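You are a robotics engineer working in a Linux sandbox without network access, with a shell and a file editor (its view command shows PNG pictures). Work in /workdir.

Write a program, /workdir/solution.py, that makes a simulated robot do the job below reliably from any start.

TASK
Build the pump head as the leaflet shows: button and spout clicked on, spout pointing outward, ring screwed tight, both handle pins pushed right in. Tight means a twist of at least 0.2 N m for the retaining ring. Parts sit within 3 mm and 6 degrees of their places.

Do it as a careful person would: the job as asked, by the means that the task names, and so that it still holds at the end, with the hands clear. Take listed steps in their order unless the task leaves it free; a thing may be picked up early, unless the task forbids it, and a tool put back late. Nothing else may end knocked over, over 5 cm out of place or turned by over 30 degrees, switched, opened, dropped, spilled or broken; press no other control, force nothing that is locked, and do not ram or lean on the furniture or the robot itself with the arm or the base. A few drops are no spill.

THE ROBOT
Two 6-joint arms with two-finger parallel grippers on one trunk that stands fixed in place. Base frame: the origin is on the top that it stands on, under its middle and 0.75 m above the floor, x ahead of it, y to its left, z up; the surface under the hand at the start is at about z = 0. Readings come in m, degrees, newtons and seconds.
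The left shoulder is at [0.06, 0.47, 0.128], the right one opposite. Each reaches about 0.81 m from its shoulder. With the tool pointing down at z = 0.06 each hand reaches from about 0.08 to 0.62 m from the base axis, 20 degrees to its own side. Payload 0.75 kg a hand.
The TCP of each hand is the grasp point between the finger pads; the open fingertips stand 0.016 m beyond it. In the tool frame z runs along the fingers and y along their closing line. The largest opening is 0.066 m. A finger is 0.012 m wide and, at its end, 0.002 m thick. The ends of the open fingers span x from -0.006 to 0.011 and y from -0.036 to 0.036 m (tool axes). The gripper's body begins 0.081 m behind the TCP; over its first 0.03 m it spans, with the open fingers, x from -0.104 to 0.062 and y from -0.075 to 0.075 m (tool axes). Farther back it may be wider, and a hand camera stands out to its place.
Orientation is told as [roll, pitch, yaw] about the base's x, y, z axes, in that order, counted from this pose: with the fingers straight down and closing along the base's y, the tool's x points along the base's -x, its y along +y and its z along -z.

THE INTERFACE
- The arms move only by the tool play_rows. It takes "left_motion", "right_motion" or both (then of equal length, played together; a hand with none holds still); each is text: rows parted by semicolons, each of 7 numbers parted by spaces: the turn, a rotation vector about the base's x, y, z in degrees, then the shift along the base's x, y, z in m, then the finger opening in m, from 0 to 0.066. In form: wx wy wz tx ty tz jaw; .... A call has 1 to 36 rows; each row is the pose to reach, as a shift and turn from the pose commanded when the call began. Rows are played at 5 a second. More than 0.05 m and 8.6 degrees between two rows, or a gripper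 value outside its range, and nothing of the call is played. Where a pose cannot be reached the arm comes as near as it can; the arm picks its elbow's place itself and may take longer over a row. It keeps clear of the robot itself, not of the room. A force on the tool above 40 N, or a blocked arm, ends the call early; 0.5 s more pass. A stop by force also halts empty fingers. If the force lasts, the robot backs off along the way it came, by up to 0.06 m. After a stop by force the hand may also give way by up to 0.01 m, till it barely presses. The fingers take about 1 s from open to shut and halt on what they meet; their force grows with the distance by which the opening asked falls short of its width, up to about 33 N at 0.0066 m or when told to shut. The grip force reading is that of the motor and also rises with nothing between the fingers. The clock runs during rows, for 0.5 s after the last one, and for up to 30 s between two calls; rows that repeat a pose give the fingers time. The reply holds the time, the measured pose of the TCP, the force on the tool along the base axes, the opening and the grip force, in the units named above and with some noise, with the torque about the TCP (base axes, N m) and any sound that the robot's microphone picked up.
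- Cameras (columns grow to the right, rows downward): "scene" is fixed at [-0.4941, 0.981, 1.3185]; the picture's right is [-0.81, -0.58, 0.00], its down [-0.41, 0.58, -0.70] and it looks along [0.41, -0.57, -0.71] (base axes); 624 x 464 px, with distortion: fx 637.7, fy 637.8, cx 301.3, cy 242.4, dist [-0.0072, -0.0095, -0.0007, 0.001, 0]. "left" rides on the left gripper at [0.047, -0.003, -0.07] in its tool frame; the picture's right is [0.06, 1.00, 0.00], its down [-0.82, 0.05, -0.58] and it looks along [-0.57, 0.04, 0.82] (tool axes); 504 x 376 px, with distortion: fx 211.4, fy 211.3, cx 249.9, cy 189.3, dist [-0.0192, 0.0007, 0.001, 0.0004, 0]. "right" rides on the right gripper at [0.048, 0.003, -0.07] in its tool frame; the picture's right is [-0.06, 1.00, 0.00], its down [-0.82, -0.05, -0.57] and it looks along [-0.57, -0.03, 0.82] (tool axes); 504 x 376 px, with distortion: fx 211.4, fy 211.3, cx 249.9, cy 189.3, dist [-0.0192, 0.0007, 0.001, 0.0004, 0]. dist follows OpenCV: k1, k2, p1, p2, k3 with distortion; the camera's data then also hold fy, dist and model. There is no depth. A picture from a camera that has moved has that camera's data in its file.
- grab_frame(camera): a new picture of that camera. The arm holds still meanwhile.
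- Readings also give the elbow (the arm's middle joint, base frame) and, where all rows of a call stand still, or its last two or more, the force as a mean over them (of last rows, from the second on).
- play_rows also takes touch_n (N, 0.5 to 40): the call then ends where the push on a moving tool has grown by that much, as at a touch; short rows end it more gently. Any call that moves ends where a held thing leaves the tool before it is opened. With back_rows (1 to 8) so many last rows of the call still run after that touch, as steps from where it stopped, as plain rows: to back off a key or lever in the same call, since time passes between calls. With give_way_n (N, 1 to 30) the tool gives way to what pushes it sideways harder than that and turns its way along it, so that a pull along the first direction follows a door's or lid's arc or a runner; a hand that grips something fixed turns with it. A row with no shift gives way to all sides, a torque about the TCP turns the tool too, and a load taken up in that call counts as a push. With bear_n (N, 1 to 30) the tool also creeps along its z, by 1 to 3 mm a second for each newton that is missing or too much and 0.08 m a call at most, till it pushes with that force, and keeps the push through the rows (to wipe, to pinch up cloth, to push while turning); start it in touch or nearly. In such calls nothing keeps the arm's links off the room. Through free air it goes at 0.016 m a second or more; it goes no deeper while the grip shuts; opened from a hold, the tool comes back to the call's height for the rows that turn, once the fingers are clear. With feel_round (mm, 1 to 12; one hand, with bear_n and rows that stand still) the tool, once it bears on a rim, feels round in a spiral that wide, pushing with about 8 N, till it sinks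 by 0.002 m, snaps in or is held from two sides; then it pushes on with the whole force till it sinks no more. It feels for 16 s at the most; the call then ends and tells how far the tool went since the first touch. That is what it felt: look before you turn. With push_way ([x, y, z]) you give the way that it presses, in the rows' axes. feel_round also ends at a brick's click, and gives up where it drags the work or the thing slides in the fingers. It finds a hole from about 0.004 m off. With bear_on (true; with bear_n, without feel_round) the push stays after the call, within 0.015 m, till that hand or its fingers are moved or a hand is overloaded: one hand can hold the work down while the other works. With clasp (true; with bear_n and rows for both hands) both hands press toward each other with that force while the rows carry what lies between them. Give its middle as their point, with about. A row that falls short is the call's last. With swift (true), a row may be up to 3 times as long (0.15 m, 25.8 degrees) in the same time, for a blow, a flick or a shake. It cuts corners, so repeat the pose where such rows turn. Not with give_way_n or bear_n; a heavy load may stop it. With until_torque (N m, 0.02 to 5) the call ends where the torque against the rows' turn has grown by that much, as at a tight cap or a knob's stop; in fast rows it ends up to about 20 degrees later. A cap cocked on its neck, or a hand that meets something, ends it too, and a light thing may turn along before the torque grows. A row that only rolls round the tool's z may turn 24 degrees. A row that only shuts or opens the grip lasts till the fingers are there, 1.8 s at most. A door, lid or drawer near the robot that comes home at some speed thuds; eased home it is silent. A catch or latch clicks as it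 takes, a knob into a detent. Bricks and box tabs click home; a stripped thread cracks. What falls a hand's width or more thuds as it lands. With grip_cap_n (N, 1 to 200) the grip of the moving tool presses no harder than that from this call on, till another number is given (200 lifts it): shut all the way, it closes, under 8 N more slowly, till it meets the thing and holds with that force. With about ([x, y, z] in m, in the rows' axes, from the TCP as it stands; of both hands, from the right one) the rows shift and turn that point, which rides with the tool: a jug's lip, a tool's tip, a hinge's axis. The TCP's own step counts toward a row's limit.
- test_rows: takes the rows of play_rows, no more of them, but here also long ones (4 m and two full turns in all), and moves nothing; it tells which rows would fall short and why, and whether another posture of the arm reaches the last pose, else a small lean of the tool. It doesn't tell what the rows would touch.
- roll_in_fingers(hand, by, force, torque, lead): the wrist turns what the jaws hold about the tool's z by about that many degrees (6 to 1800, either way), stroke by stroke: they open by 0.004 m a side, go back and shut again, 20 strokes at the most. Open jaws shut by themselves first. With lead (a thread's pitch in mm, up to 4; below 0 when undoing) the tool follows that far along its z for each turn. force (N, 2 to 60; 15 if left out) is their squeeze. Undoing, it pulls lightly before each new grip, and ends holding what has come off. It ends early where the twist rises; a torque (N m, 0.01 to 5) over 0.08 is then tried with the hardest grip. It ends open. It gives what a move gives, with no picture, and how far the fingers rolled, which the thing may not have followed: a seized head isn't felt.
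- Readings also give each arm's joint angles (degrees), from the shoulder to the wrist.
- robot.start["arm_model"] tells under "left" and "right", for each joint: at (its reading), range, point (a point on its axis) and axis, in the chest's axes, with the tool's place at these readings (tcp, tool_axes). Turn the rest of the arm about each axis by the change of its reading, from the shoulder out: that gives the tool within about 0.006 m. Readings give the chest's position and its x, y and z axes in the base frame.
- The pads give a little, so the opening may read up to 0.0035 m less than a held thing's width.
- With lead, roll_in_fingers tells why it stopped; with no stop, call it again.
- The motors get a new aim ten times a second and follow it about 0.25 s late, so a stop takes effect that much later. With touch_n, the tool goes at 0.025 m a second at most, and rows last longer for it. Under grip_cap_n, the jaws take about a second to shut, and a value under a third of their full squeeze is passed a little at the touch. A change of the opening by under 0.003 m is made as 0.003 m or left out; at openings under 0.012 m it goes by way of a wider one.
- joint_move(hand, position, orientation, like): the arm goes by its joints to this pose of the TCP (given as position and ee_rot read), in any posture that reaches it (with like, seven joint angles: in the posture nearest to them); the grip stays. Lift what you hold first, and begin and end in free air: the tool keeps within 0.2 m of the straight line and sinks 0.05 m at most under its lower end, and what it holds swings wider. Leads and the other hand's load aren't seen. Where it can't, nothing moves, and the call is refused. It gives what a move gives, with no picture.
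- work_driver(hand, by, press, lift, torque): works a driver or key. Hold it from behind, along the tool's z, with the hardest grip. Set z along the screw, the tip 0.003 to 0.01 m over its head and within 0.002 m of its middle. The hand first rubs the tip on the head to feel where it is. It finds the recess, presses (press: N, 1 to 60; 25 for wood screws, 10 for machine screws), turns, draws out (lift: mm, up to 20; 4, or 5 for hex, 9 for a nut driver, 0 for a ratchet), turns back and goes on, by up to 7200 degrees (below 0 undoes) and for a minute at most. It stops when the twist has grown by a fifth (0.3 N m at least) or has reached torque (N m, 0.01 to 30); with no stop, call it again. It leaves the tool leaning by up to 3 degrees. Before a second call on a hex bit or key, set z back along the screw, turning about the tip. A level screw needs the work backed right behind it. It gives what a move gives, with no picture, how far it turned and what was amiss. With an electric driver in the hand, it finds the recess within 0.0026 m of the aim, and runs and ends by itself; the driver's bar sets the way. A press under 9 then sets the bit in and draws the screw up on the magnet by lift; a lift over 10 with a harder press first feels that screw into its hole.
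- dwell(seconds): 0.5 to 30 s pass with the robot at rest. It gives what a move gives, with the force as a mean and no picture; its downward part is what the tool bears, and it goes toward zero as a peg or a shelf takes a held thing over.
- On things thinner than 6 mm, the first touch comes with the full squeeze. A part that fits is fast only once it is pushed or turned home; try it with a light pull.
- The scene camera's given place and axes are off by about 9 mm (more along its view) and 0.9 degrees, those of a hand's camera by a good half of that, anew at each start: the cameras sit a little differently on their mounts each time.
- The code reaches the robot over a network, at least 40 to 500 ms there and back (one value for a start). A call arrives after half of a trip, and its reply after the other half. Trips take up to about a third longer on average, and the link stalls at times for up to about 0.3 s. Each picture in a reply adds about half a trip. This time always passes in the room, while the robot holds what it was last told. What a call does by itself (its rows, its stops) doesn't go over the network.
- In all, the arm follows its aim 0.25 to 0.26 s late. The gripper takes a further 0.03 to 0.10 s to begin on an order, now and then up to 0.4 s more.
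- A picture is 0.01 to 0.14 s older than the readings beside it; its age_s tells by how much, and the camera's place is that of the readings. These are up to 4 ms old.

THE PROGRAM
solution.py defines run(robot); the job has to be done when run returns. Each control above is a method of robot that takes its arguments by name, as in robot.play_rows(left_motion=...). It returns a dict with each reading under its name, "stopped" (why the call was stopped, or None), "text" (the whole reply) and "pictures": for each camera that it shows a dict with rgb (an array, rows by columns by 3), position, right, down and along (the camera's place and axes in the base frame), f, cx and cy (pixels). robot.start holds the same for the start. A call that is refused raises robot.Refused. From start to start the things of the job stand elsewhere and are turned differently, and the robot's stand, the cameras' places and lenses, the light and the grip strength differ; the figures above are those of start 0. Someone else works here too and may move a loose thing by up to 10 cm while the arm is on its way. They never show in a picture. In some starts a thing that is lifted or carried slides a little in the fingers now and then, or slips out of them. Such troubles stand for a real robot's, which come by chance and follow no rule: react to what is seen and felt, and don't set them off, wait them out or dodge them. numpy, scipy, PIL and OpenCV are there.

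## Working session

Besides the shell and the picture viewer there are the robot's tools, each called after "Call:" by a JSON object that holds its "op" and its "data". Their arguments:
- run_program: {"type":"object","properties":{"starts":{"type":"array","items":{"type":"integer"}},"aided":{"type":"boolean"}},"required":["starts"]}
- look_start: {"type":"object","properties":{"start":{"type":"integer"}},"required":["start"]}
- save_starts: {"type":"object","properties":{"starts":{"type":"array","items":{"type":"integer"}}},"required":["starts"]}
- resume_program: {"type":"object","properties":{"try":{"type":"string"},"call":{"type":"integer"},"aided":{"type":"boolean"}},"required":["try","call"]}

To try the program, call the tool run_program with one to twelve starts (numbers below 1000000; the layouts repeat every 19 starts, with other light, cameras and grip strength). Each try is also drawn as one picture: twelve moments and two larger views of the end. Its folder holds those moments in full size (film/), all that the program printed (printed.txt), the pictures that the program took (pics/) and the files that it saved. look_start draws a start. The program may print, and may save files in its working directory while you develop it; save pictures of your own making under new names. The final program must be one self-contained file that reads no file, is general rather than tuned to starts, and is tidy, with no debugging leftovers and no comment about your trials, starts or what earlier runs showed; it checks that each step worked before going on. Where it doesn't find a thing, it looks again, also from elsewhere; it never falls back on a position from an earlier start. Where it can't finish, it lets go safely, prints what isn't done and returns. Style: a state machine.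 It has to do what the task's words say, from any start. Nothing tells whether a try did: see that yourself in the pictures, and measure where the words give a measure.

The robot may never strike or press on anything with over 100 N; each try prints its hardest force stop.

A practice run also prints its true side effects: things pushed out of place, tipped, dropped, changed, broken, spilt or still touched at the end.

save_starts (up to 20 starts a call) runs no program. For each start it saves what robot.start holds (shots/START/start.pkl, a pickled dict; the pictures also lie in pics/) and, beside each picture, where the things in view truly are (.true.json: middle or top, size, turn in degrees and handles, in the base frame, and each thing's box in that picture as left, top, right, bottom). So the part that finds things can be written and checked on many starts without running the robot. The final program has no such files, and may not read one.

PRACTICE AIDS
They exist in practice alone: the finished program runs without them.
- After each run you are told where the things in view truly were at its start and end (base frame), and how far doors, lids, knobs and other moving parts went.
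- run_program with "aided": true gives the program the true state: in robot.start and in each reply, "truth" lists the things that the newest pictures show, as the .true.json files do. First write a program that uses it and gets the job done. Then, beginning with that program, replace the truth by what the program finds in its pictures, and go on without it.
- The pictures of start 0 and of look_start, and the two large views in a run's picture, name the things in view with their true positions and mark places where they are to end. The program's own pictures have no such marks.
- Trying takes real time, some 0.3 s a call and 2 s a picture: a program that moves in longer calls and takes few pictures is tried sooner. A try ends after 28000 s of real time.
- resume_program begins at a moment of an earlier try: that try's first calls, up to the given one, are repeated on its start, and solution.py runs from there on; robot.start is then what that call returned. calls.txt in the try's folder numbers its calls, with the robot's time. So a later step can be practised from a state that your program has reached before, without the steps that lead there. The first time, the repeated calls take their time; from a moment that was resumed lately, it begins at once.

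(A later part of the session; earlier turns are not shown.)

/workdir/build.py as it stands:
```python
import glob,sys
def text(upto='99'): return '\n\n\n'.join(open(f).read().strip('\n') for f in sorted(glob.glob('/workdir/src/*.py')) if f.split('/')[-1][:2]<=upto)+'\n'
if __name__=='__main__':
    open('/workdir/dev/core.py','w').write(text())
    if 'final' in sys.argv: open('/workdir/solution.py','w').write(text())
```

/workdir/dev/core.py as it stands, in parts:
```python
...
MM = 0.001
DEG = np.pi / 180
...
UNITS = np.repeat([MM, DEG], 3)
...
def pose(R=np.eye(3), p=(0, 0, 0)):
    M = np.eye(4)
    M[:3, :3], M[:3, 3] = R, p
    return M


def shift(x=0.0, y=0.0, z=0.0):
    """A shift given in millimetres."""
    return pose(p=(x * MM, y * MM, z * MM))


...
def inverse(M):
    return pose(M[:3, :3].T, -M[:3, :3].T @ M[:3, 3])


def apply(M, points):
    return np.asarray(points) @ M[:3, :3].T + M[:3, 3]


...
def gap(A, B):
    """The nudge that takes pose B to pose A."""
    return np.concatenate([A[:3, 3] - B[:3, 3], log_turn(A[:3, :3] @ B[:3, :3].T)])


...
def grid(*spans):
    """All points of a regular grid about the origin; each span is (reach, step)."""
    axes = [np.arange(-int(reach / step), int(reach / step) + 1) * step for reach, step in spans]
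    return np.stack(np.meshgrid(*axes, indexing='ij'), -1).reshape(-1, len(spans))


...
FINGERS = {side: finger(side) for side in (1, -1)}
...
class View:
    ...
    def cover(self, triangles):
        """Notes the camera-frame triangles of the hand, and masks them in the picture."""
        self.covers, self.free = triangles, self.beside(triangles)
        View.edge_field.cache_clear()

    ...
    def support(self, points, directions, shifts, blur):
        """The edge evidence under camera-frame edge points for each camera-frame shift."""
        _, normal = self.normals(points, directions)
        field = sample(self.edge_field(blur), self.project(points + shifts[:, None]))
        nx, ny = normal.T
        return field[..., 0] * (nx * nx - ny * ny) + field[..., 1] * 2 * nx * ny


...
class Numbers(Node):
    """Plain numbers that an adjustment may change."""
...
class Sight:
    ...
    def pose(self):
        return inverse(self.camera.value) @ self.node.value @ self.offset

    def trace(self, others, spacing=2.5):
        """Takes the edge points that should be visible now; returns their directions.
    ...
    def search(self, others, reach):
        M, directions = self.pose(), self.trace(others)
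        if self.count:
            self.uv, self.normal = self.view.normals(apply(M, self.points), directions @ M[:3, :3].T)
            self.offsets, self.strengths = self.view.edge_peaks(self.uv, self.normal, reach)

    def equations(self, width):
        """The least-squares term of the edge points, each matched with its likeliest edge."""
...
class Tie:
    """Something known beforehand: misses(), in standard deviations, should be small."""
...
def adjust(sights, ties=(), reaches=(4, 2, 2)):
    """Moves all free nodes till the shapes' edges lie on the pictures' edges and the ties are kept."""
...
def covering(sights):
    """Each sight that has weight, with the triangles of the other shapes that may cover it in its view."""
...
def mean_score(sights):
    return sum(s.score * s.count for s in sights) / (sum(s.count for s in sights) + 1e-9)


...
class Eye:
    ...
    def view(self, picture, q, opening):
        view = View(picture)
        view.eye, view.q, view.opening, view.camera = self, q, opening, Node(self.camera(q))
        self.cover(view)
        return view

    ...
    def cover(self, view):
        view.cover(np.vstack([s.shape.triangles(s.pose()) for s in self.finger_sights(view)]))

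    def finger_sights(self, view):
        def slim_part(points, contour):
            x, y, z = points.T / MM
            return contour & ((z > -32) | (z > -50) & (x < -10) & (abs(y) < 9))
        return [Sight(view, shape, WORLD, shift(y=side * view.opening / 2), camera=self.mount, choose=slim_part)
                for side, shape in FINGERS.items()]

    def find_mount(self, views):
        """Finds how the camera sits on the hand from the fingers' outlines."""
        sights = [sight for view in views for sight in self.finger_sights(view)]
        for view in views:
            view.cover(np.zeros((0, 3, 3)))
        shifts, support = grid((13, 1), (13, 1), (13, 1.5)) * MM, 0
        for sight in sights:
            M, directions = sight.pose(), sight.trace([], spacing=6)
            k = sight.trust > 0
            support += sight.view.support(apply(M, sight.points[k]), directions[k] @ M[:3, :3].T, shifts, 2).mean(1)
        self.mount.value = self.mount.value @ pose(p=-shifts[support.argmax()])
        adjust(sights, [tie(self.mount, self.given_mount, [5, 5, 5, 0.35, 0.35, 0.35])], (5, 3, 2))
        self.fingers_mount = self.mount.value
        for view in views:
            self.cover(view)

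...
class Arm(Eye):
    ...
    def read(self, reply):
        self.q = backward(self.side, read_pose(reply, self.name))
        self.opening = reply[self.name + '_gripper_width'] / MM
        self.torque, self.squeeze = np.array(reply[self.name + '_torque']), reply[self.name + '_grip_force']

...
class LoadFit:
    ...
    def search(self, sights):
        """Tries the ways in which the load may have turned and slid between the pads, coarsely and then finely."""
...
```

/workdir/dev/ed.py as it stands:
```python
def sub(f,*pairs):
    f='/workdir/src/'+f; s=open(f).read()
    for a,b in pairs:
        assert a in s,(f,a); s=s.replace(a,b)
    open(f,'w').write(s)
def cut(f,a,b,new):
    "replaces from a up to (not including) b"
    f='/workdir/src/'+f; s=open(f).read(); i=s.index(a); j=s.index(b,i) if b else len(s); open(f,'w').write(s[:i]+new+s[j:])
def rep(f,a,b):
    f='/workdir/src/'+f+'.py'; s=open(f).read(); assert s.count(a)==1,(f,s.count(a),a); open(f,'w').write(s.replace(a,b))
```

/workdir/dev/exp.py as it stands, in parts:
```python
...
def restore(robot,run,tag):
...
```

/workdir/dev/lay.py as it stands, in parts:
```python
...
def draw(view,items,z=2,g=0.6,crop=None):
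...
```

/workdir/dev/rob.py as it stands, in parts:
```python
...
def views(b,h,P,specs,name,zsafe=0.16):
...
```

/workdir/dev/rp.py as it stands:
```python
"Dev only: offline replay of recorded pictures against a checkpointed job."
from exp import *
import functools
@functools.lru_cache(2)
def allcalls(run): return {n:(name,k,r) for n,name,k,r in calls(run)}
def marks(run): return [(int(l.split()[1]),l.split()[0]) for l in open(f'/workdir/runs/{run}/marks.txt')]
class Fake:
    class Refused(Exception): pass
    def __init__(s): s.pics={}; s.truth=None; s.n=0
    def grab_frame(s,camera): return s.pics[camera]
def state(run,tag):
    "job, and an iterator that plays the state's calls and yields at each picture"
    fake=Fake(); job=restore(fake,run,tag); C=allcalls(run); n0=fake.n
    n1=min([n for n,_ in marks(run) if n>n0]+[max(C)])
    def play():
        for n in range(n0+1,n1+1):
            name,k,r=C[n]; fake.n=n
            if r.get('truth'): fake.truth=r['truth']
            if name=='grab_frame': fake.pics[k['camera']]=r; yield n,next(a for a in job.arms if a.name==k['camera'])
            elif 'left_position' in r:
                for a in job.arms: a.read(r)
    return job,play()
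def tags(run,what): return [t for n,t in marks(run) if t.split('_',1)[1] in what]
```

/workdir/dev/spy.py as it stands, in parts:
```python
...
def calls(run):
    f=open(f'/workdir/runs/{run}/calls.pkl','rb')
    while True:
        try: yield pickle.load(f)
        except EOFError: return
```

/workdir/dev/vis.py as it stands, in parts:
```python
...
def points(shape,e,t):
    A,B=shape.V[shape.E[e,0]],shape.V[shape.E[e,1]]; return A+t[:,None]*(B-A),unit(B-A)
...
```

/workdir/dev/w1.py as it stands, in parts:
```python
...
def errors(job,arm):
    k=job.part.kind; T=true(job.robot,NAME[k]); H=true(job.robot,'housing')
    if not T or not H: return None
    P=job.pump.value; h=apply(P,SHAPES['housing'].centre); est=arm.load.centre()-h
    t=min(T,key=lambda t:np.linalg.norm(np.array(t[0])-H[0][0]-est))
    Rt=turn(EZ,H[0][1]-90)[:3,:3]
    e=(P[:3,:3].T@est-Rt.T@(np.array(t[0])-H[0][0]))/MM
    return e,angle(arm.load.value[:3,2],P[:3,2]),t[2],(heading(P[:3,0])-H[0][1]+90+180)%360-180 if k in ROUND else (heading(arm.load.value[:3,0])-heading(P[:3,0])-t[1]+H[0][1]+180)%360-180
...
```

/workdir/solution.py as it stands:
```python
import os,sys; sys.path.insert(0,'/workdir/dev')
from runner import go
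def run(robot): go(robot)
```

```bash
cd /workdir; cat src/80_bench.py
```

```text
# ------------------------------------------------------------------------------------------ the bench

SURVEY = [(0, 220, 200, -120, 15), (15, 200, 240, -30, -10), (40, 280, 240, 0, -10), (70, 440, 240, -30, -10),
          (65, 420, 220, 50, 0), (40, 360, 220, -70, 10), (25, 250, 200, 100, 15)]
SAFE_HEIGHT = 85                                             # above everything that may stand on the mat
SNUG = [0.8, 0.25, 1.2, 0.8, 0.8, 1.5, 3.5]                  # how well a load's place in the fingers is known
SLIPPED = [3, 0.25, 3, 1, 10, 3, 12]
LARGE = ['tray', 'housing', 'handle', 'ring', 'button', 'bellows']
SMALL = ['valve', 'pin', 'pin', 'spout', 'spring']
LEAST_SCORES = collections.defaultdict(lambda: 0.37, housing=0.22, tray=0.27, pin=0.3, spout=0.3)


def lookouts(tilts, distances):
    """Tool poses from which the hand's camera looks at the origin."""
    to_tool = DOWN @ turn(EY, 15) @ shift(-47, 0, 70)
    return np.array([turn(EZ, around) @ turn(EY, tilt) @ shift(z=away) @ turn(EZ, roll) @ to_tool
                     for around in range(0, 360, 20) for tilt in tilts for away in distances
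                     for roll in (0, 35, -35, 180, 145, -145)])


OVERLOOKS = lookouts((25, 40), (240, 280))


class LoadFit:
    """The load of a hand, as its own camera and maybe others show it."""

    def __init__(self, arm, own, views):
        self.arm, self.camera = arm, own.camera
        self.site = Node(self.tool() @ arm.held)
        self.sights = [Sight(view, arm.load.shape, self.site, inverse(arm.grip.site), choose=self.stress, most=MOST)
                       for view in views]

    def stress(self, points, contour):
        """The tip of a pin matters most."""
        return 1 + 2 * (points[:, 2] < 2 * MM) * (self.arm.load.kind == 'pin')

    def tool(self):
        return self.camera.value @ inverse(self.arm.mount.value)

    def held(self):
        return inverse(self.tool()) @ self.site.value

    def tie(self, sigma):
        """The tie that keeps the load where it was taken: along and about the tool's axes, and about the site's."""
        def misses():
            d, axis = gap(self.held(), self.arm.taken), self.arm.taken[:3, 2]
            return np.r_[d[:3] / MM, (d[3:] - axis * (axis @ d[3:])) / DEG, axis @ d[3:] / DEG] / sigma
        return Tie([self.site, self.camera], misses)

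    def search(self, sights):
        """Tries the ways in which the load may have turned and slid between the pads, coarsely and then finely."""
        R, sights = self.tool()[:3, :3], sorted(sights, key=lambda sight: sight.node is not self.site)
        self.site.value = self.tool() @ self.arm.taken
        for fineness, reach, step, blur in ((4, 6, 1, 1.5), (1.5, 3, 0.33, 0.6)):
            shifts = grid((reach, step), (0, 1), (reach, step)) * MM @ R.T
            if self.arm.load.kind not in ROUND:
                slide(sights, [self.site.value @ turn(EZ, a * fineness) for a in range(-9, 10)], shifts, blur=blur)
            poses = [nudge(self.site.value, np.r_[0, 0, 0, R[:, 1] * a * fineness * DEG]) for a in range(-6, 7)]
            slide(sights, poses, shifts, blur=blur)

    def take_over(self, slipped):
        arm = self.arm
        arm.held = self.held()
        arm.taken = arm.held if slipped else arm.taken
        arm.load.value = arm.pose() @ arm.point()


class Bench:
    """The two arms and the things before them."""

    def __init__(self, robot):
        self.robot = robot
        self.arms = left, right = [Arm(robot, name) for name in SIDES]
        left.other, right.other = right, left
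        self.things = [Thing(kind) for kind in LARGE + SMALL]
        self.pump, self.fitted = self.thing('housing'), {}   # the fitted parts, with their poses in the housing
        self.part = None                                     # the part whose turn it is
        self.ground, self.scenery = np.ones(PLAN.shape[:2], np.uint8), np.zeros((0, 3))

    def thing(self, kind):
        return next((t for t in self.things if t.kind == kind), None)

    def holder(self, thing):
        return next((arm for arm in self.arms if arm.load and arm.load is thing), None)

    def free_arms(self):
        return [arm for arm in self.arms if not arm.load]

    def standing(self):
        return [t for t in self.things if not t.lost and not self.holder(t)]

    def join(self, thing, M):
        """Counts a part as one with the housing from now on, at a pose in the housing's frame."""
        self.things.remove(thing)
        self.fitted[thing] = M
        self.reshape()

    def single_out(self, thing):
        """Counts a fitted part as a thing of its own again."""
        thing.value = self.pump.value @ self.fitted.pop(thing)
        self.things.append(thing)
        self.reshape()

    def reshape(self):
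        outer = [(t.shape, M) for t, M in self.fitted.items() if t.kind not in ('valve', 'spring')]
        self.pump.shape = SHAPES['housing'].joined(outer)

    def obstacles(self, near=None, but=None):
        """Dots on all that a hand has to keep clear of; dense only about one place, if one is given."""
        dots = np.vstack([t.dots() for t in self.standing() if t is not but] + [self.scenery[:0]])
        if near is None:
            return np.vstack([dots[::5], self.scenery])
        away = np.linalg.norm(dots[:, :2] - near[:2], axis=1)
        scenery = self.scenery[np.linalg.norm(self.scenery[:, :2] - near[:2], axis=1) < 0.3]
        return np.vstack([dots[away < 0.07], dots[(away >= 0.07) & (away < 0.3)][::8], scenery])

    # ---- looking

    def sweep(self, arm):
        """Views of an arm's half of the bench; the arm begins and ends parked."""
        views = []
        for place in SURVEY:
            arm.swing(arm.joints(polar(arm.side, *place)))
            views.append(arm.look())
        arm.swing(arm.joints(parking(arm)))
        return views

    def take_stock(self):
        """Looks the bench over with both hand cameras, finds how the arms are off and where the things lie."""
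        views = [arm.view(self.robot.start['pictures'][arm.name], arm.q, arm.opening) for arm in self.arms]
        for arm in self.arms:
            arm.home(arm.joints(parking(arm)))
        for arm in self.arms:
            views += self.sweep(arm)
            arm.find_mount([view for view in views if view.eye is arm])
        line_up(views)
        for kinds, reaches in ((LARGE, (6, 4, 3)), (SMALL, (3, 2))):
            for thing in (t for t in self.things if t.kind in kinds):
                self.locate(thing, views)
                if thing.kind == 'tray':
                    self.ground = open_ground(views, self.standing())
            bundle(views, self.standing(), reaches)
        for thing in self.standing():
            thing.last_seen = thing.centre()
        self.ground = open_ground(views, self.standing())
        self.scenery = scenery(self.ground)
        for arm in self.arms:
            arm.walls = walls(self.ground, arm.side)

    def locate(self, thing, views, within=np.inf, hints=()):
        """Looks for a lost thing in some views, within a distance of where it was."""
        beyond = np.linalg.norm(PLAN - thing.last_seen[:2], axis=2) - within
        found = find(thing, views, self.standing(), cv2.erode(self.ground, disc(0.01)) * (beyond < 0.03), hints)
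        if found and found.score > 0.85 * LEAST_SCORES[thing.kind] and beyond[cells(found.centre())] < 0:
            thing.value, thing.lost = found.value, False
            if thing is self.pump:
                self.refit(thing, views, 4, None)

    def overlook(self, place, count, blindness=lambda camera: 0):
        """Views of a place from above, from several sides, by the free hand that is best placed for it."""
        poses, views = pose(p=place * [1, 1, 0]) @ OVERLOOKS, []
        arm = min(self.free_arms(), key=lambda arm: np.percentile(arm.strain(poses).clip(0, 9), 20))
        self.park(arm.other)
        dots = np.vstack([self.obstacles(), arm.other.dots()])
        cameras, costs = (poses @ arm.mount.value)[:, :3, 3], arm.strain(poses)
        for _ in range(count):
            _, k = cheapest(costs, lambda k: blindness(cameras[k]) if clearance(poses[k], dots, OPEN, OPEN) > 15
                            else np.inf)
            if k is not None:
                self.travel(arm, poses[k], OPEN)
                views.append(arm.look())
                costs = costs + 4 * ramp(np.linalg.norm(cameras - cameras[k], axis=1), 0.2, 0)
        return views

    def inspect(self, part):
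        """Views of a part on the pump, from the sides on which the pump hides it least."""
        marks, covers = part.dots()[part.shape.few], self.pump.shape.triangles(self.pump.value)
        return self.overlook(part.centre(), 2, lambda camera: 12 * hidden(marks - camera, covers - camera).mean())

    def refit(self, thing, views, reach=12, turns=(0, -6, 6, -12, 12)):
        """Fits a thing to some views near where it was; returns False if they show that it is not there.

        With no turns to try, it may be turned any way."""
        for arm in self.arms:
            if arm.load:
                arm.load.value = arm.pose() @ arm.point()
        before, sights = thing.value, sights_of(thing, views, [t for t in self.things if not t.lost])
        if len(paint_marks(sights)) < 4:
            return True
        shifts = grid(*[(reach, 1 + reach / 40)] * 2, (3 + reach / 8, 3)) * MM
        upright = thing.kind in ROUND and abs(before[2, 2]) > 0.9
        slide(sights, [before] if upright or turns is None else [thing.spun(a) for a in turns], shifts)
        if turns is None:
            orient(sights)
        adjust(sights, [thing.resting(sinking=3)])
        if not shown(thing, sights):
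            thing.value = before
            return False
        thing.last_seen = thing.centre()
        return True

    def fit(self, thing, *details, **more):
        if not self.refit(thing, *details, **more):
            thing.mirages.append(thing.centre())
            raise Lost(thing)

    def refit_tray(self, part, views):
        """Fits the tray to the views that placed a part on it or beside it; what else lies on it moves along."""
        tray = self.thing('tray')
        if not tray.lost and cv2.dilate(footprint(tray), disc(0.03))[cells(part.centre())]:
            before, under = tray.value, footprint(tray)
            riders = [t for t in self.standing() if t not in (tray, part) and under[cells(t.centre())]]
            self.refit(tray, views, 4, [0])
            for thing in riders:
                thing.value = tray.value @ inverse(before) @ thing.value

    def fit_load(self, arm, view):
        """Finds how the load sits in the fingers, from the hand's own picture."""
        load = LoadFit(arm, view, [view])
        sights = load.sights + [Sight(view, t.shape, fixed(t), weight=0) for t in self.standing() if t is self.pump]
        view.camera.free = False
        adjust(sights, [load.tie(SNUG)])
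        load.take_over(improve(sights, [load.tie(SLIPPED)], lambda: load.search(sights), 0.1, load.sights))

    def fit_offer(self, giver, views):
        """Finds a load that is held out to the other hand, as that hand's joints have it, in the views of both."""
        own, fingers = giver.look(), []
        load = LoadFit(giver, own, [*views, own])
        for view in views:
            view.camera.free = False
            giver.other.cover(view)
            fingers += giver.hand_sights(view, own.camera)
        sights, reckoned = load.sights + fingers, own.camera.value
        ties = [tie(own.camera, reckoned, [4, 4, 4, 0.8, 0.8, 0.8])]

        def place(slipped=True):
            own.camera.value = reckoned
            if slipped:
                load.search(load.sights[-1:])
            slide(sights, [load.site.value], grid(*[(12, 1.5)] * 3) * MM, [own.camera], 2)

        place(False)
        adjust(sights, ties + [load.tie(SNUG)])
        load.take_over(improve(sights, ties + [load.tie(SLIPPED)], place, 0.03, load.sights))
        giver.load.value = load.tool() @ giver.point()

    # ---- moving

    def travel(self, arm, M, opening=None, floor=SAFE_HEIGHT):
        """Takes the hand to a pose by the first way that keeps well clear of all, or else by the clearest."""
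        if arm.joints(M) is None:
            raise Trouble(f'the {arm.name} arm cannot reach there')
        dots, load = np.vstack([self.obstacles(), arm.other.dots()]), arm.load_box()
        widths = min(arm.opening, opening or OPEN), max(arm.opening, opening or 0)
        ends = [(N, clearance(N, dots, *widths, load)) for N in (arm.pose(), M)]
        aside = min(10, arm.leeway(arm.pose(), arm.q), arm.leeway(M, arm.joints(M)))

        def lack(q):
            N = arm.tool(q)
            wanted = min([14] + [room - 1 + 0.1 * distance(N, end) for end, room in ends])
            return max(wanted - clearance(N, dots, *widths, load), 1.5 * (aside - 1 - arm.leeway(N, q)))

        best = 9, None
        for corners in detours(arm, M, floor * (np.linalg.norm(gap(M, arm.pose())[:2]) > 0.04)):
            path = np.array([arm.q] + joint_path([arm.q] + corners))
            best = min(best, (max(map(lack, [*path, *(path[1:] + path[:-1]) / 2])), corners), key=first)
            if best[0] <= 0:
                break
        if best[1] is None:
            raise Trouble(f'the {arm.name} arm finds no clear way')
        arm.swing(*best[1], opening=opening)

    def park(self, arm):
        """Takes an arm out of the other one's way."""
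        if distance(arm.pose(), parking(arm)) > 40:
            self.travel(arm, parking(arm))


def detours(arm, M, floor):
    """Ways to a pose that rise to a height or more, as the joint readings at their corners; the plainest first.

    A way may begin by backing off, pass the arm's parking place or one farther out, and end along the fingers."""
    heights = [height for height in (0, 40, SAFE_HEIGHT, 105, 130, 160, 200, 240) if height >= floor]
    passes = [], [polar(arm.side, 30, 310, 190)], [parking(arm)]
    for passed, out, back, height in itertools.product(passes, (0, 50), (0, 50), heights):
        start, end = arm.pose() @ shift(z=-out), M @ shift(z=-back)
        corners = [arm.joints(start) if out else arm.q, arm.raised(start, height), *map(arm.joints, passed),
                   arm.raised(end, height), arm.joints(end), arm.joints(M)]
        if all(q is not None for q in corners):
            yield corners


def parking(arm):
    return polar(arm.side, 5, 240, 240) @ shift(z=100 if arm.load else 0)


def paint_marks(sights):
    return [mark for sight, others in (covering(sights) if sights else []) for mark in sight.paint_marks(others)]


def shown(thing, sights):
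    """Whether the pictures show a thing's edges and paints where it is thought to be; no clear view may deny it."""
    score = min([mean_score(sights)] + [1.6 * sight.score for sight in sights if sight.count > 25])
    return score > LEAST_SCORES[thing.kind] * thing.clearness() and np.mean(paint_marks(sights) + [0]) > 0.35


def walls(ground, side):
    """How far ahead and how far to one side a wall may stand: just beyond the mat's edges."""
    ahead, aside = PLAN[ground.sum(1) * CELL > 0.2, 0, 0], side * PLAN[0, ground.sum(0) * CELL > 0.15, 1]
    return min(ahead.max(initial=0.5), 0.66) + 0.027, min(aside.max(initial=0.57), 0.64) + 0.027


def scenery(ground):
    """Dots on the robot's column and on a slope, as steep as the leaflet, that rises over all unknown ground."""
    depth = cv2.distanceTransform(1 - ground, cv2.DIST_L2, 3)[::5, ::5] * CELL
    k = (depth > 0) & (depth < 0.15) & (PLAN[::5, ::5, 0] > -0.08)
    column = [circle(np.interp(z, (0.065, 0.12), (0.05, 0.02)), 16) + z * EZ for z in np.arange(0, 0.4, 0.015)]
    return np.vstack([np.c_[PLAN[::5, ::5][k], 0.02 + 1.5 * depth[k]], *column])
```

```bash
cd /workdir/dev; export OMP_NUM_THREADS=1 OPENBLAS_NUM_THREADS=1 PYTHONPATH=.:$PYTHONPATH; cat > e9.py <<'EOF'
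from rp import *
from lay import draw
np.set_printoptions(precision=2,suppress=True,linewidth=170)
run=sys.argv[1]; job=restore(None,run,'48_arrange'); C=allcalls(run); ims=[]
for a in job.arms:
    ns=[n for n in sorted(C) if C[n][0]=='grab_frame' and C[n][1]['camera']==a.name and n<48]
    n=ns[2]; m=max(k for k in C if k<n and 'left_position' in C[k][2])
    a.read(C[m][2]); v=a.view(C[n][2]['pictures'][a.name],a.q,a.opening)
    ims.append(draw(v,[(sh,a.pose()@shift(y=sd*a.opening/2)) for sd,sh in FINGERS.items()],2))
    print(a.name, gap(inverse(a.given_mount)@a.fingers_mount,np.eye(4))/UNITS, gap(inverse(a.given_mount)@a.mount.value,np.eye(4))/UNITS, a.errors.value/DEG)
cv2.imwrite('/workdir/v/fp.png',np.hstack(ims))
EOF
rm -f ../v/fp.png; python3 e9.py 044_start91
```

```text
left [-2.22  3.   -7.02 -0.16  1.1   0.18] [-2.12  2.86 -7.08 -0.16  1.09  0.1 ] [-1.1  -0.37  0.19  2.58  1.21 -0.43  0.54 -0.07  0.   -0.02]
right [ 7.79  2.83  6.86  0.25 -0.68  0.09] [ 7.43  2.65  7.21  0.13 -0.78  0.25] [-0.35 -0.28  1.77  1.27 -1.83  1.36  0.65  0.02 -0.   -0.34]
```

View /workdir/v/fp.png

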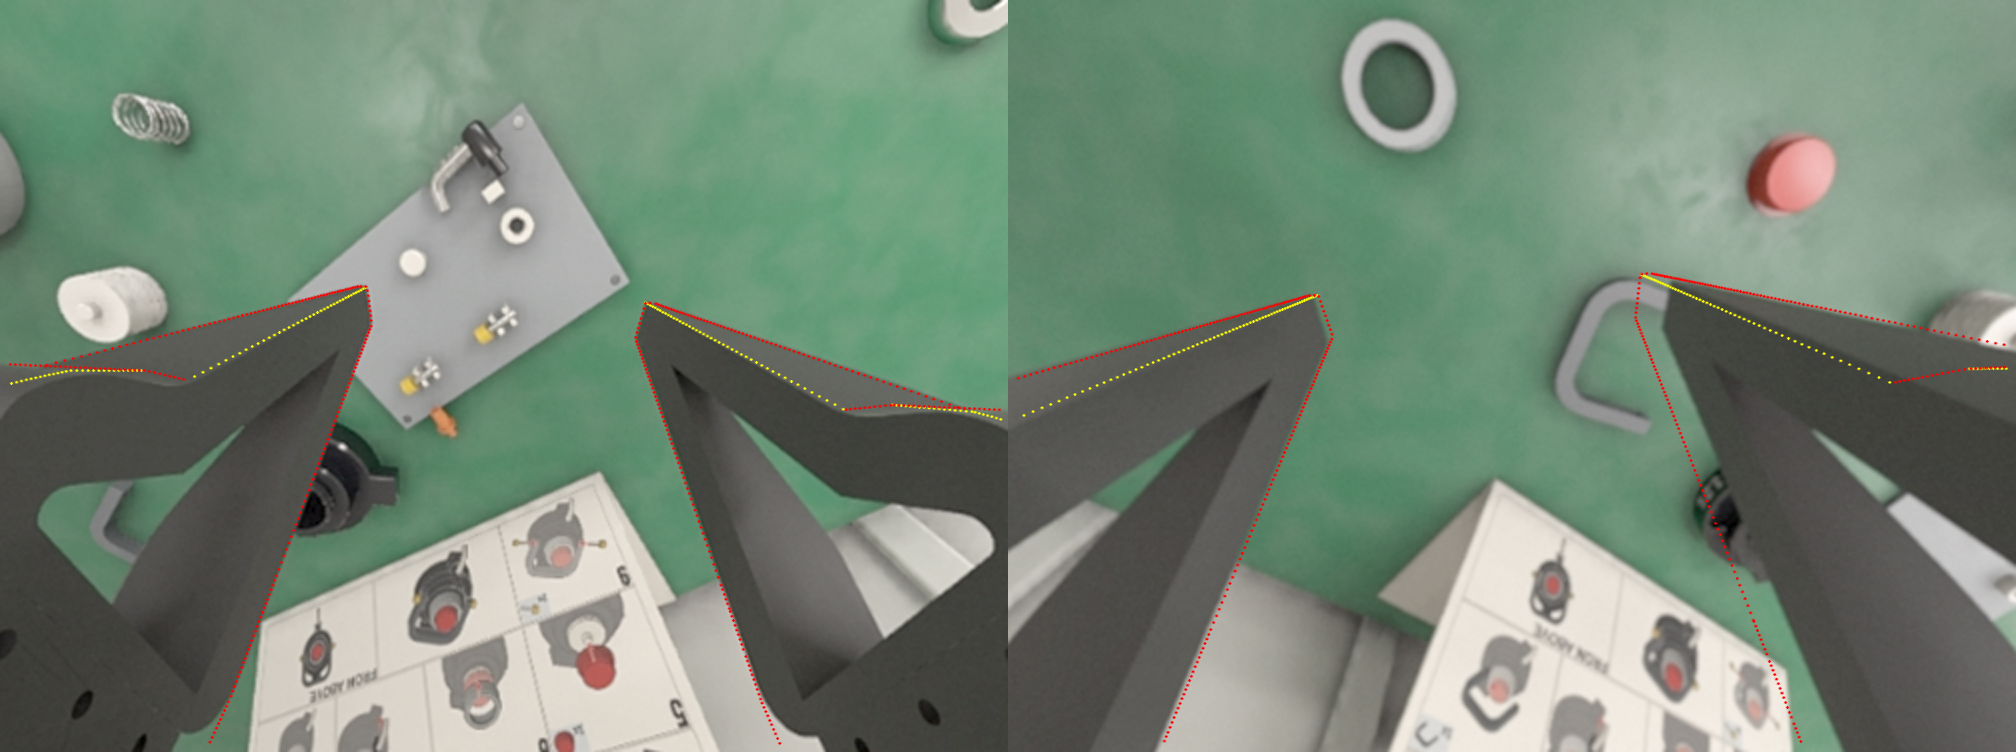

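```bash
cd /workdir; cat src/40_views.py src/50_fit.py; grep -n "def grid" -A6 src/10_poses.py; grep -n "def tie" -A6 src/*.py
```

```text
# ------------------------------------------------------------------------------------------- pictures

MAT = 0.65                                                   # the mat is greener than this
CELL = 2 * MM
PLAN = np.stack(np.meshgrid(np.arange(-0.14, 0.72, CELL), np.arange(-0.7, 0.7, CELL), indexing='ij'), -1)


def ramp(x, low, high):
    return np.clip((x - low) / (high - low), 0, 1)


def camera_pose(picture):
    u, _, v = np.linalg.svd(np.array([picture['right'], picture['down'], picture['along']]).T)
    return pose(u @ v, picture['position'])


class View:
    """One picture of a hand camera, freed of its distortion, with its edges and what covers it."""

    def __init__(self, picture):
        self.size = np.array(picture['rgb'].shape[1::-1])
        self.focal = np.array([picture['f'], picture.get('fy', picture['f'])])
        self.middle = np.array([picture['cx'], picture['cy']])
        self.lens = np.vstack([np.c_[np.diag(self.focal), self.middle], EZ])
        maps = cv2.initUndistortRectifyMap(self.lens, np.array(picture.get('dist', np.zeros(5)), float), None,
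                                           self.lens, self.size.tolist(), cv2.CV_32FC1)
        self.rgb = cv2.remap(picture['rgb'], *maps, cv2.INTER_CUBIC, borderMode=cv2.BORDER_REPLICATE)
        self.cover(np.zeros((0, 3, 3)))

    def cover(self, triangles):
        """Notes the camera-frame triangles of the hand, and masks them in the picture."""
        self.covers, self.free = triangles, self.beside(triangles)
        View.edge_field.cache_clear()

    def beside(self, triangles):
        """1 where the picture is clear of some camera-frame triangles and of its own border, else 0."""
        mask = np.ones(self.rgb.shape[:2], np.uint8)
        for corners in self.project(triangles[triangles[..., 2].min(1) > 0.004]).clip(-4000, 4000).round():
            cv2.fillConvexPoly(mask, corners.astype(np.int32), 0)
        return cv2.erode(mask, np.ones((7, 7), np.uint8), borderValue=0, borderType=cv2.BORDER_CONSTANT)

    def project(self, points):
        return points[..., :2] / np.maximum(points[..., 2:], 1e-4) * self.focal + self.middle

    def inside(self, uv):
        return ((uv > 3) & (uv < self.size - 4)).all(-1)

    def steepness(self):
        """For each pixel, the steepness of its ray: 1 straight down, 0 for a level or rising ray."""
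        x, y = (np.float32((np.arange(n) - c) / f) for n, c, f in zip(self.size, self.middle, self.focal))
        a, b, c = np.float32(-self.camera.value[2, :3])
        return np.maximum(a * x + b * y[:, None] + c, 0) / np.sqrt(x ** 2 + y[:, None] ** 2 + 1)

    def tones(self):
        """The smoothed picture on a square-root scale, which evens out light and shade."""
        return np.sqrt(cv2.GaussianBlur(self.rgb.astype(np.float32), (0, 0), 0.7) + 4)

    @functools.lru_cache(5)
    def slopes(self):
        """The colour gradients along the columns and the rows, and their usual size on plain ground."""
        tones = self.tones()
        gx, gy = (cv2.Sobel(tones, -1, dx, 1 - dx, scale=0.125) for dx in (1, 0))
        return gx, gy, float(np.median(np.linalg.norm(gx[::4, ::4], axis=2)))

    @functools.lru_cache(8)
    def edge_field(self, blur):
        """Edge direction (as a doubled angle) times edge strength, spread over blur pixels."""
        gx, gy, noise = self.slopes()
        xx, yy, xy = (np.einsum('ijk,ijk->ij', a, b) for a, b in ((gx, gx), (gy, gy), (gx, gy)))
        field = np.dstack([xx - yy, 2 * xy]) / (xx + yy + (0.12 + 3 * noise) ** 2)[..., None]
        return cv2.GaussianBlur(field, (0, 0), blur) * (1 + 0.5 * blur) * self.free[..., None]

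    @functools.lru_cache(20)
    def paints(self):
        """How well each pixel suits each paint, from 0 to 255. Bare steel is told by its many edges."""
        hue = hues(self.tones())
        mat = (hue[..., 1] > MAT) & (self.free > 0)
        level = np.percentile(hue[..., 0][mat] if mat.any() else hue[..., 0], 30)
        light, green, warm = cv2.split(hue * np.float32([1, 8, 8] / level))
        hot = ramp(warm, 1.6, 2.6)
        plain = ramp(green, 1, 0.5) * (1 - hot)
        busy = cv2.GaussianBlur(np.linalg.norm(self.edge_field(0.5), axis=2), (0, 0), 2)
        suits = dict(black=plain * ramp(light, 1, 0.7), gloss=plain * ramp(light, 1.2, 0.8),
                     slate=plain * ramp(abs(light - 0.95), 0.55, 0.3),
                     grey=plain * ramp(light, 0.7, 0.95), white=plain * ramp(light, 0.85, 1.15),
                     steel=ramp(busy, 0.1, 0.5) * ramp(green, 1.5, 0.9) * (1 - hot), red=hot * ramp(green, -1.3, -1.9),
                     orange=hot * ramp(abs(green + 0.95), 1.1, 0.6), yellow=hot * ramp(green, -0.3, 0.2),
                     green=1 - plain - hot)
        return (np.dstack([suits[paint] for paint in PAINTS]) * 255).astype(np.uint8)

    def solid(self, points):
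        """For camera-frame points, from -1 where the picture shows the mat to 1 where it does not."""
        return 1 - sample(self.paints()[..., PAINTS.index('green')], self.project(points)) / 127.5

    def plan(self, image, height):
        """An image of this view, laid on the level plane at a height."""
        cell = np.array([[0, CELL, PLAN[0, 0, 0]], [CELL, 0, PLAN[0, 0, 1]], [0, 0, height], [0, 0, 1]])
        return cv2.warpPerspective(image, self.lens @ inverse(self.camera.value)[:3] @ cell, PLAN.shape[1::-1],
                                   flags=cv2.INTER_LINEAR | cv2.WARP_INVERSE_MAP)

    def edge_peaks(self, uv, normal, reach):
        """Offsets and strengths of the edges that cross the normals within reach pixels of uv."""
        gx, gy, noise = self.slopes()
        steps = np.arange(-reach - 1, reach + 1.01, 0.5)
        at = uv[:, None] + steps[:, None] * normal[:, None]
        gx, gy, nx, ny = sample(gx, at), sample(gy, at), normal[:, 0, None, None], normal[:, 1, None, None]
        across = cv2.GaussianBlur(np.linalg.norm(gx * nx + gy * ny, axis=2), (3, 1), 0)
        along = np.linalg.norm(gx * ny - gy * nx, axis=2)
        a, b, c = across[:, :-2], across[:, 1:-1], across[:, 2:]
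        offset = steps[1:-1] + 0.25 * (a - c) / np.minimum(a - 2 * b + c, -1e-6)
        strength = np.maximum(b - 0.7 * along[:, 1:-1] - 1.5 * noise, 0) * ((b >= a) & (b > c))
        return np.where(strength > 0, offset, 0), strength / (strength + 0.15 + 2 * noise)

    def normals(self, points, directions):
        """Where camera-frame edge points lie in the picture, and the edges' normals there."""
        uv = self.project(points)
        d = unit(self.project(points + 1e-4 * directions) - uv)
        return uv, np.stack([d[..., 1], -d[..., 0]], -1)

    def shows(self, points, triangles):
        """Which camera-frame points are in the picture and behind neither the hands nor the triangles."""
        seen = (points[:, 2] > 0.015) & self.inside(self.project(points))
        seen[seen] = ~hidden(points[seen], np.vstack([self.covers] + triangles))
        return seen

    def outline(self, shape, M, others=(), spacing=2.5):
        """The visible edge points of a shape at camera-frame pose M: edge, place on it, whether on a contour."""
        corners = apply(M, shape.corners)
        front = np.sum(shape.normals * (inverse(M)[:3, 3] - shape.corners[shape.faces[:, 0]]), 1)[shape.sides] > 0
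        contour = front[:, 0] != front[:, 1]
        edge = np.flatnonzero((contour | front[:, 0] & shape.sharp) & (corners[shape.edges, 2].max(1) > 0.02))
        a, b = corners[shape.edges[edge, 0]], corners[shape.edges[edge, 1]]
        length = np.minimum(np.linalg.norm(self.project(a) - self.project(b), axis=1), 500) / spacing
        ends = np.r_[0, np.cumsum(length)]
        at = np.arange(0.5, ends[-1], max(1, ends[-1] / 1800))
        k = np.searchsorted(ends, at) - 1
        t = (at - ends[k]) / length[k]
        seen = self.shows(a[k] + t[:, None] * (b - a)[k], [corners[shape.faces], *others])
        return edge[k[seen]], t[seen], contour[edge[k[seen]]]

    def support(self, points, directions, shifts, blur):
        """The edge evidence under camera-frame edge points for each camera-frame shift."""
        _, normal = self.normals(points, directions)
        field = sample(self.edge_field(blur), self.project(points + shifts[:, None]))
        nx, ny = normal.T
        return field[..., 0] * (nx * nx - ny * ny) + field[..., 1] * 2 * nx * ny


def hidden(points, triangles, slack=1.2 * MM):
    """Which points lie behind some triangles, as seen from the origin."""
    a, b, c = triangles.transpose(1, 0, 2)
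    normal = np.cross(b - a, c - a)
    depth = np.sum(normal * a, 1)
    a, b, c, normal, depth = (x[depth < 0].astype(np.float32) for x in (a, b, c, normal, depth))
    near = (points - slack * unit(points)).astype(np.float32)
    behind = near @ normal.T < depth
    for p, q in ((a, b), (b, c), (c, a)):
        behind &= near @ np.cross(p, q).T <= 0
    return behind.any(1)


def hues(tones):
    """Lightness, greenness and warmth (red against blue) of square-root tones."""
    return tones @ np.float32([[1 / 3, -0.65, 1], [1 / 3, 1, 0], [1 / 3, -0.35, -1]])


def sample(image, uv):
    return cv2.remap(image, uv.astype(np.float32), None, cv2.INTER_LINEAR)
# ---------------------------------------------------------------------------- fitting models to edges

MOST = 100                                                   # pixels; a longer outline tells no more than this


class Node:
    """A pose that an adjustment may change."""
    size = 6
    step = staticmethod(nudge)

    def __init__(self, value, free=True):
        self.value, self.free = value.copy(), free


class Numbers(Node):
    """Plain numbers that an adjustment may change."""
    step = staticmethod(np.add)

    def __init__(self, values):
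        self.size = len(values)
        super().__init__(np.array(values, float))


WORLD = Node(np.eye(4), free=False)


class Sight:
    """A shape, placed on a node by an offset, as one view shows it. With no weight it only covers others."""

    def __init__(self, view, shape, node, offset=np.eye(4), weight=1.0, camera=None, choose=None, most=np.inf):
        self.view, self.shape, self.node, self.offset, self.weight = view, shape, node, offset, weight
        self.camera, self.choose, self.most = camera or view.camera, choose, most
        self.count, self.score = 0, 0.0

    def pose(self):
        return inverse(self.camera.value) @ self.node.value @ self.offset

    def trace(self, others, spacing=2.5):
        """Takes the edge points that should be visible now; returns their directions.

        The walls of a glossy thing mirror the mat, so there only the edges of its upper faces are trusted."""
        self.edge, self.t, contour = self.view.outline(self.shape, self.pose(), others, spacing)
        self.points, directions = self.shape.on_edges(self.edge, self.t)
        self.clear = np.where(self.shape.glossy[self.edge], self.shape.topside[self.edge], contour)
        self.trust = np.where(self.clear, 1, 0.4)
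        if self.choose:
            self.trust = self.trust * self.choose(self.points, contour)
        self.trust = self.trust / max(1, self.trust.sum() * spacing / self.most)
        self.count = self.trust.sum()
        return directions

    def upper_dots(self, others, most=200):
        """The visible dots on the shape's upward faces, in the camera's frame."""
        shape, M = self.shape, self.pose()
        k = np.flatnonzero(shape.normals[shape.dot_face] @ (self.node.value @ self.offset)[2, :3] > 0.4)
        k = k[::1 + len(k) // most]
        points = apply(M, shape.dots[k])
        return points[self.view.shows(points, [shape.triangles(M), *others])]

    def paint_marks(self, others):
        """How well the picture suits the paint at each visible dot of the shape, but for those on glossy walls."""
        shape, M = self.shape, self.pose()
        faces, points = shape.dot_face[shape.few], apply(M, shape.dots[shape.few])
        seen = self.view.shows(points, [shape.triangles(M), *others])
        seen &= (shape.paint[faces] != PAINTS.index('gloss')) | (shape.normals[faces, 2] > 0.5)
        columns, rows = self.view.project(points[seen]).round().astype(int).T
        return self.view.paints()[rows, columns, shape.paint[faces[seen]]] / 255

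    def search(self, others, reach):
        M, directions = self.pose(), self.trace(others)
        if self.count:
            self.uv, self.normal = self.view.normals(apply(M, self.points), directions @ M[:3, :3].T)
            self.offsets, self.strengths = self.view.edge_peaks(self.uv, self.normal, reach)

    def equations(self, width):
        """The least-squares term of the edge points, each matched with its likeliest edge."""
        P = apply(self.pose(), self.points)
        misses = self.offsets - np.sum((self.view.project(P) - self.uv) * self.normal, 1)[:, None]
        liking = self.strengths / (1 + (misses / width) ** 2)
        best = np.arange(len(P)), liking.argmax(1)
        miss = misses[best]
        weight = self.weight * self.trust * liking[best] / (1 + (miss / width) ** 2) / (1 + width ** 2)
        self.score = float(self.trust @ (self.strengths[best] * np.exp(-0.8 * miss ** 2)) / self.count)
        n = self.normal * self.view.focal
        pull = np.c_[n, -np.sum(n * P[:, :2], 1) / P[:, 2]] / P[:, 2:] @ self.camera.value[:3, :3].T
        world = apply(self.camera.value, P)
        nodes = [node for node in (self.node, self.camera) if node.free]
        slopes = [np.c_[pull, np.cross(world - n.value[:3, 3], pull)] * (1 if n is self.node else -1) for n in nodes]
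        return nodes, np.hstack(slopes) if nodes else None, miss, weight


class Tie:
    """Something known beforehand: misses(), in standard deviations, should be small."""

    def __init__(self, nodes, misses):
        self.nodes, self.misses = [node for node in nodes if node.free], misses

    def slopes(self):
        now, columns = self.misses(), []
        for node in self.nodes:
            value = node.value
            for step in np.eye(node.size) * 1e-6:
                node.value = node.step(value, step)
                columns.append((now - self.misses()) / 1e-6)
            node.value = value
        return np.array(columns).reshape(-1, len(now)).T


def tie(node, M, sigma, on=WORLD):
    """The node stands at pose M in the frame of another; sigma is in mm and degrees, in that frame's axes."""
    return Tie([node, on], lambda: gap(inverse(on.value) @ node.value, M) / (UNITS * sigma))


def solve(terms):
    """One least-squares step; each term holds free nodes, slopes, misses and weights."""
    nodes = list(dict.fromkeys(node for term in terms for node in term[0]))
    ends = np.cumsum([0] + [node.size for node in nodes])
    place = {node: np.arange(start, start + node.size) for node, start in zip(nodes, ends)}
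    normal, right = np.eye(ends[-1]) * 1e-3, np.zeros(ends[-1])
    for group, slopes, misses, weights in terms:
        if group:
            k = np.concatenate([place[node] for node in group])
            normal[np.ix_(k, k)] += (slopes.T * weights) @ slopes
            right[k] += slopes.T @ (weights * misses)
    step = np.linalg.solve(normal, right)
    for node, k in place.items():
        node.value = node.step(node.value, step[k])


def adjust(sights, ties=(), reaches=(4, 2, 2)):
    """Moves all free nodes till the shapes' edges lie on the pictures' edges and the ties are kept."""
    for reach in reaches:
        for sight, others in covering(sights):
            sight.search(others, reach)
        slopes = [t.slopes() for t in ties]
        for width in np.maximum(reach * np.array([0.6, 0.35, 0.2, 0.2]), 0.5):
            solve([s.equations(width) for s in sights if s.weight and s.count]
                  + [(t.nodes, slope, t.misses(), 1) for t, slope in zip(ties, slopes)])


def improve(sights, ties, search, margin, judges):
    """Adjusts anew after a search; keeps the outcome only if the judging sights score better by a margin."""
    poses, score = {node: node.value for s in sights for node in (s.node, s.camera)}, mean_score(judges)
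    scores = {sight: (sight.score, sight.count) for sight in sights}
    search()
    adjust(sights, ties)
    if mean_score(judges) > score + margin:
        return True
    for node in poses:
        node.value = poses[node]
    for sight in sights:
        sight.score, sight.count = scores[sight]
    return False


def covering(sights):
    """Each sight that has weight, with the triangles of the other shapes that may cover it in its view."""
    poses = [s.pose() for s in sights]
    centres = np.array([apply(M, s.shape.centre) for s, M in zip(sights, poses)])
    sizes = np.arcsin(np.minimum([s.shape.radius for s in sights] / np.linalg.norm(centres, axis=1), 1))
    near = np.arccos(np.clip(unit(centres) @ unit(centres).T, -1, 1)) < sizes + sizes[:, None]
    for sight, row in zip(sights, near):
        if sight.weight:
            yield sight, [s.shape.triangles(M) for s, M, close in zip(sights, poses, row)
                          if close and s.view is sight.view and s is not sight]


def mean_score(sights):
    return sum(s.score * s.count for s in sights) / (sum(s.count for s in sights) + 1e-9)
79:def grid(*spans):
80-    """All points of a regular grid about the origin; each span is (reach, step)."""
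81-    axes = [np.arange(-int(reach / step), int(reach / step) + 1) * step for reach, step in spans]
82-    return np.stack(np.meshgrid(*axes, indexing='ij'), -1).reshape(-1, len(spans))
src/50_fit.py:109:def tie(node, M, sigma, on=WORLD):
src/50_fit.py-110-    """The node stands at pose M in the frame of another; sigma is in mm and degrees, in that frame's axes."""
src/50_fit.py-111-    return Tie([node, on], lambda: gap(inverse(on.value) @ node.value, M) / (UNITS * sigma))
src/50_fit.py-112-
src/50_fit.py-113-
src/50_fit.py-114-def solve(terms):
src/50_fit.py-115-    """One least-squares step; each term holds free nodes, slopes, misses and weights."""
--
src/80_bench.py:43:    def tie(self, sigma):
src/80_bench.py-44-        """The tie that keeps the load where it was taken: along and about the tool's axes, and about the site's."""
src/80_bench.py-45-        def misses():
src/80_bench.py-46-            d, axis = gap(self.held(), self.arm.taken), self.arm.taken[:3, 2]
src/80_bench.py-47-            return np.r_[d[:3] / MM, (d[3:] - axis * (axis @ d[3:])) / DEG, axis @ d[3:] / DEG] / sigma
src/80_bench.py-48-        return Tie([self.site, self.camera], misses)
src/80_bench.py-49-
```

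```bash
cd /workdir/dev; export OMP_NUM_THREADS=1 OPENBLAS_NUM_THREADS=1 PYTHONPATH=.:$PYTHONPATH; python3 - <<'EOF'
from ed import *
rep('65_eye','''        shifts, support = grid((13, 1), (13, 1), (13, 1.5)) * MM, 0
        for sight in sights:
            M, directions = sight.pose(), sight.trace([], spacing=6)
            k = sight.trust > 0
            support += sight.view.support(apply(M, sight.points[k]), directions[k] @ M[:3, :3].T, shifts, 2).mean(1)
''','''        shifts, support = grid((15, 1), (15, 1), (30, 1.5)) * MM, 0
        for sight in sights:
            M, directions = sight.pose(), sight.trace([], spacing=6)
            edges = apply(M, sight.points[sight.trust > 0]), directions[sight.trust > 0] @ M[:3, :3].T
            support += np.hstack([sight.view.support(*edges, some, 2).mean(1) for some in np.array_split(shifts, 8)])
''')
rep('65_eye','[5, 5, 5, 0.35, 0.35, 0.35])], (5, 3, 2))','[8, 8, 8, 0.35, 0.35, 0.35])], (5, 3, 2))')
EOF
cd ..; python3 build.py; cd dev; cat > e11.py <<'EOF'
from rp import *
np.set_printoptions(precision=1,suppress=True,linewidth=170)
for d in sorted(glob.glob('/workdir/runs/0[34]*_start*')):
    run=d.split('/')[-1]
    if not (os.path.exists(d+'/state_48_arrange.pkl') and any(run.startswith(x) for x in sys.argv[1:])): continue
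    job=restore(None,run,'48_arrange'); C={n:(name,k,r) for n,name,k,r in calls(run) if n<48}; out=run
    for a in job.arms:
        old=gap(inverse(a.given_mount)@a.fingers_mount,np.eye(4))/UNITS
        a.mount.value=a.given_mount; views=[]
        for n in [n for n in sorted(C) if C[n][0]=='grab_frame' and C[n][1]['camera']==a.name]:
            m=max(k for k in C if k<n and 'left_position' in C[k][2])
            a.read(C[m][2]); views.append(a.view(C[n][2]['pictures'][a.name],a.q,a.opening))
        t=time.time(); a.find_mount(views); t=time.time()-t
        new=gap(inverse(a.given_mount)@a.fingers_mount,np.eye(4))/UNITS
        S=[s for v in views for s in a.finger_sights(v)]
        for v in views: v.cover(np.zeros((0,3,3)))
        a.mount.free=False; adjust(S,[Tie([Numbers([0])],lambda:np.zeros(1))],(2,)) if 0 else None
        for s,o in covering(S): s.search(o,2); s.equations(0.5)
        out+=f' | {new[:3]} d={abs(new-old).max():.1f} sc={mean_score(S[::2]):.2f},{mean_score(S[1::2]):.2f} {t:.1f}s'
    print(out,flush=True)
EOF
python3 e11.py 044 > /tmp/e11a.txt 2>&1 & python3 e11.py 043 > /tmp/e11b.txt 2>&1; wait; cat /tmp/e11a.txt /tmp/e11b.txt
```

```text
044_start102 | [-2.4  7.9  4.9] d=0.0 sc=0.77,0.80 1.7s | [ 2.3  1.4 11.2] d=0.0 sc=0.81,0.77 1.6s
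044_start104 | [-3.6  3.1  2.2] d=0.0 sc=0.82,0.79 1.6s | [-0.8 -1.1  1.8] d=0.0 sc=0.70,0.79 1.5s
044_start112 | [-0.7 -2.1  5.2] d=0.0 sc=0.81,0.74 1.6s | [ 1.9 -0.   4.3] d=0.0 sc=0.81,0.80 1.6s
044_start89 | [-2.   4.4  6.7] d=0.0 sc=0.77,0.78 1.7s | [3.1 1.8 5. ] d=0.0 sc=0.74,0.74 1.8s
044_start90 | [ 2.7  0.5 -1.9] d=0.0 sc=0.70,0.66 1.9s | [  3.3   2.6 -10.6] d=0.0 sc=0.81,0.75 1.6s
044_start91 | [-2.2  3.  -7. ] d=0.0 sc=0.79,0.78 1.6s | [ 2.9  0.1 15.2] d=8.4 sc=0.73,0.67 1.8s
044_start92 | [ -0.5  -2.  -10.3] d=0.0 sc=0.82,0.79 1.8s | [1.7 4.3 0.7] d=0.0 sc=0.77,0.71 1.8s
044_start94 | [-2.8  1.1 -2.1] d=0.0 sc=0.77,0.76 1.7s | [ 1.8  9.7 -1. ] d=0.0 sc=0.78,0.73 1.7s
044_start96 | [2.6 4.1 4.3] d=0.0 sc=0.73,0.74 1.7s | [ 2.1  6.5 -0.1] d=0.0 sc=0.77,0.74 1.9s
044_start98 | [ 5.7  2.4 -1.5] d=0.0 sc=0.78,0.75 1.8s | [ 3.5 -1.8  2.4] d=0.0 sc=0.78,0.73 1.7s
043_start80 | [-1.6  1.4  0.9] d=0.0 sc=0.83,0.81 1.9s | [3.  3.8 0.9] d=0.0 sc=0.80,0.76 1.7s
043_start81 | [ 0.7  1.7 -9.7] d=0.0 sc=0.81,0.79 1.8s | [ 6.5 -0.4 -3.5] d=0.0 sc=0.77,0.75 1.7s
043_start82 | [ -1.4   2.5 -10.6] d=0.0 sc=0.78,0.78 1.9s | [ 0.9 -1.5  8. ] d=0.0 sc=0.79,0.77 1.6s
043_start83 | [-2.4 -0.3 -0.4] d=0.0 sc=0.80,0.79 1.6s | [-5.3 -2.8  8.4] d=0.0 sc=0.78,0.78 1.5s
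043_start84 | [-1.2  2.9  3. ] d=0.0 sc=0.78,0.79 1.6s | [-3.4 -0.7 -2.7] d=0.0 sc=0.77,0.78 1.7s
043_start85 | [3.2 4.7 4. ] d=0.0 sc=0.66,0.60 1.7s | [-3.3  2.5  3.3] d=0.0 sc=0.74,0.83 1.8s
043_start86 | [-0.3 -1.5 -4.7] d=0.0 sc=0.77,0.74 1.7s | [-0.4 -2.2  0. ] d=0.0 sc=0.77,0.78 1.7s
043_start87 | [ -1.5  -0.3 -11.4] d=0.0 sc=0.77,0.75 1.7s | [ 1.6 -1.4 -4.6] d=0.0 sc=0.76,0.73 1.7s
043_start88 | [ 4.8  6.1 -7.5] d=0.0 sc=0.83,0.82 1.8s | [-1.8 -4.8 11.6] d=0.0 sc=0.73,0.74 1.8s
043_start93 | [-1.9  1.4  5.9] d=0.0 sc=0.80,0.77 1.7s | [ 3.5 -0.6  0.8] d=0.0 sc=0.74,0.71 1.7s
```

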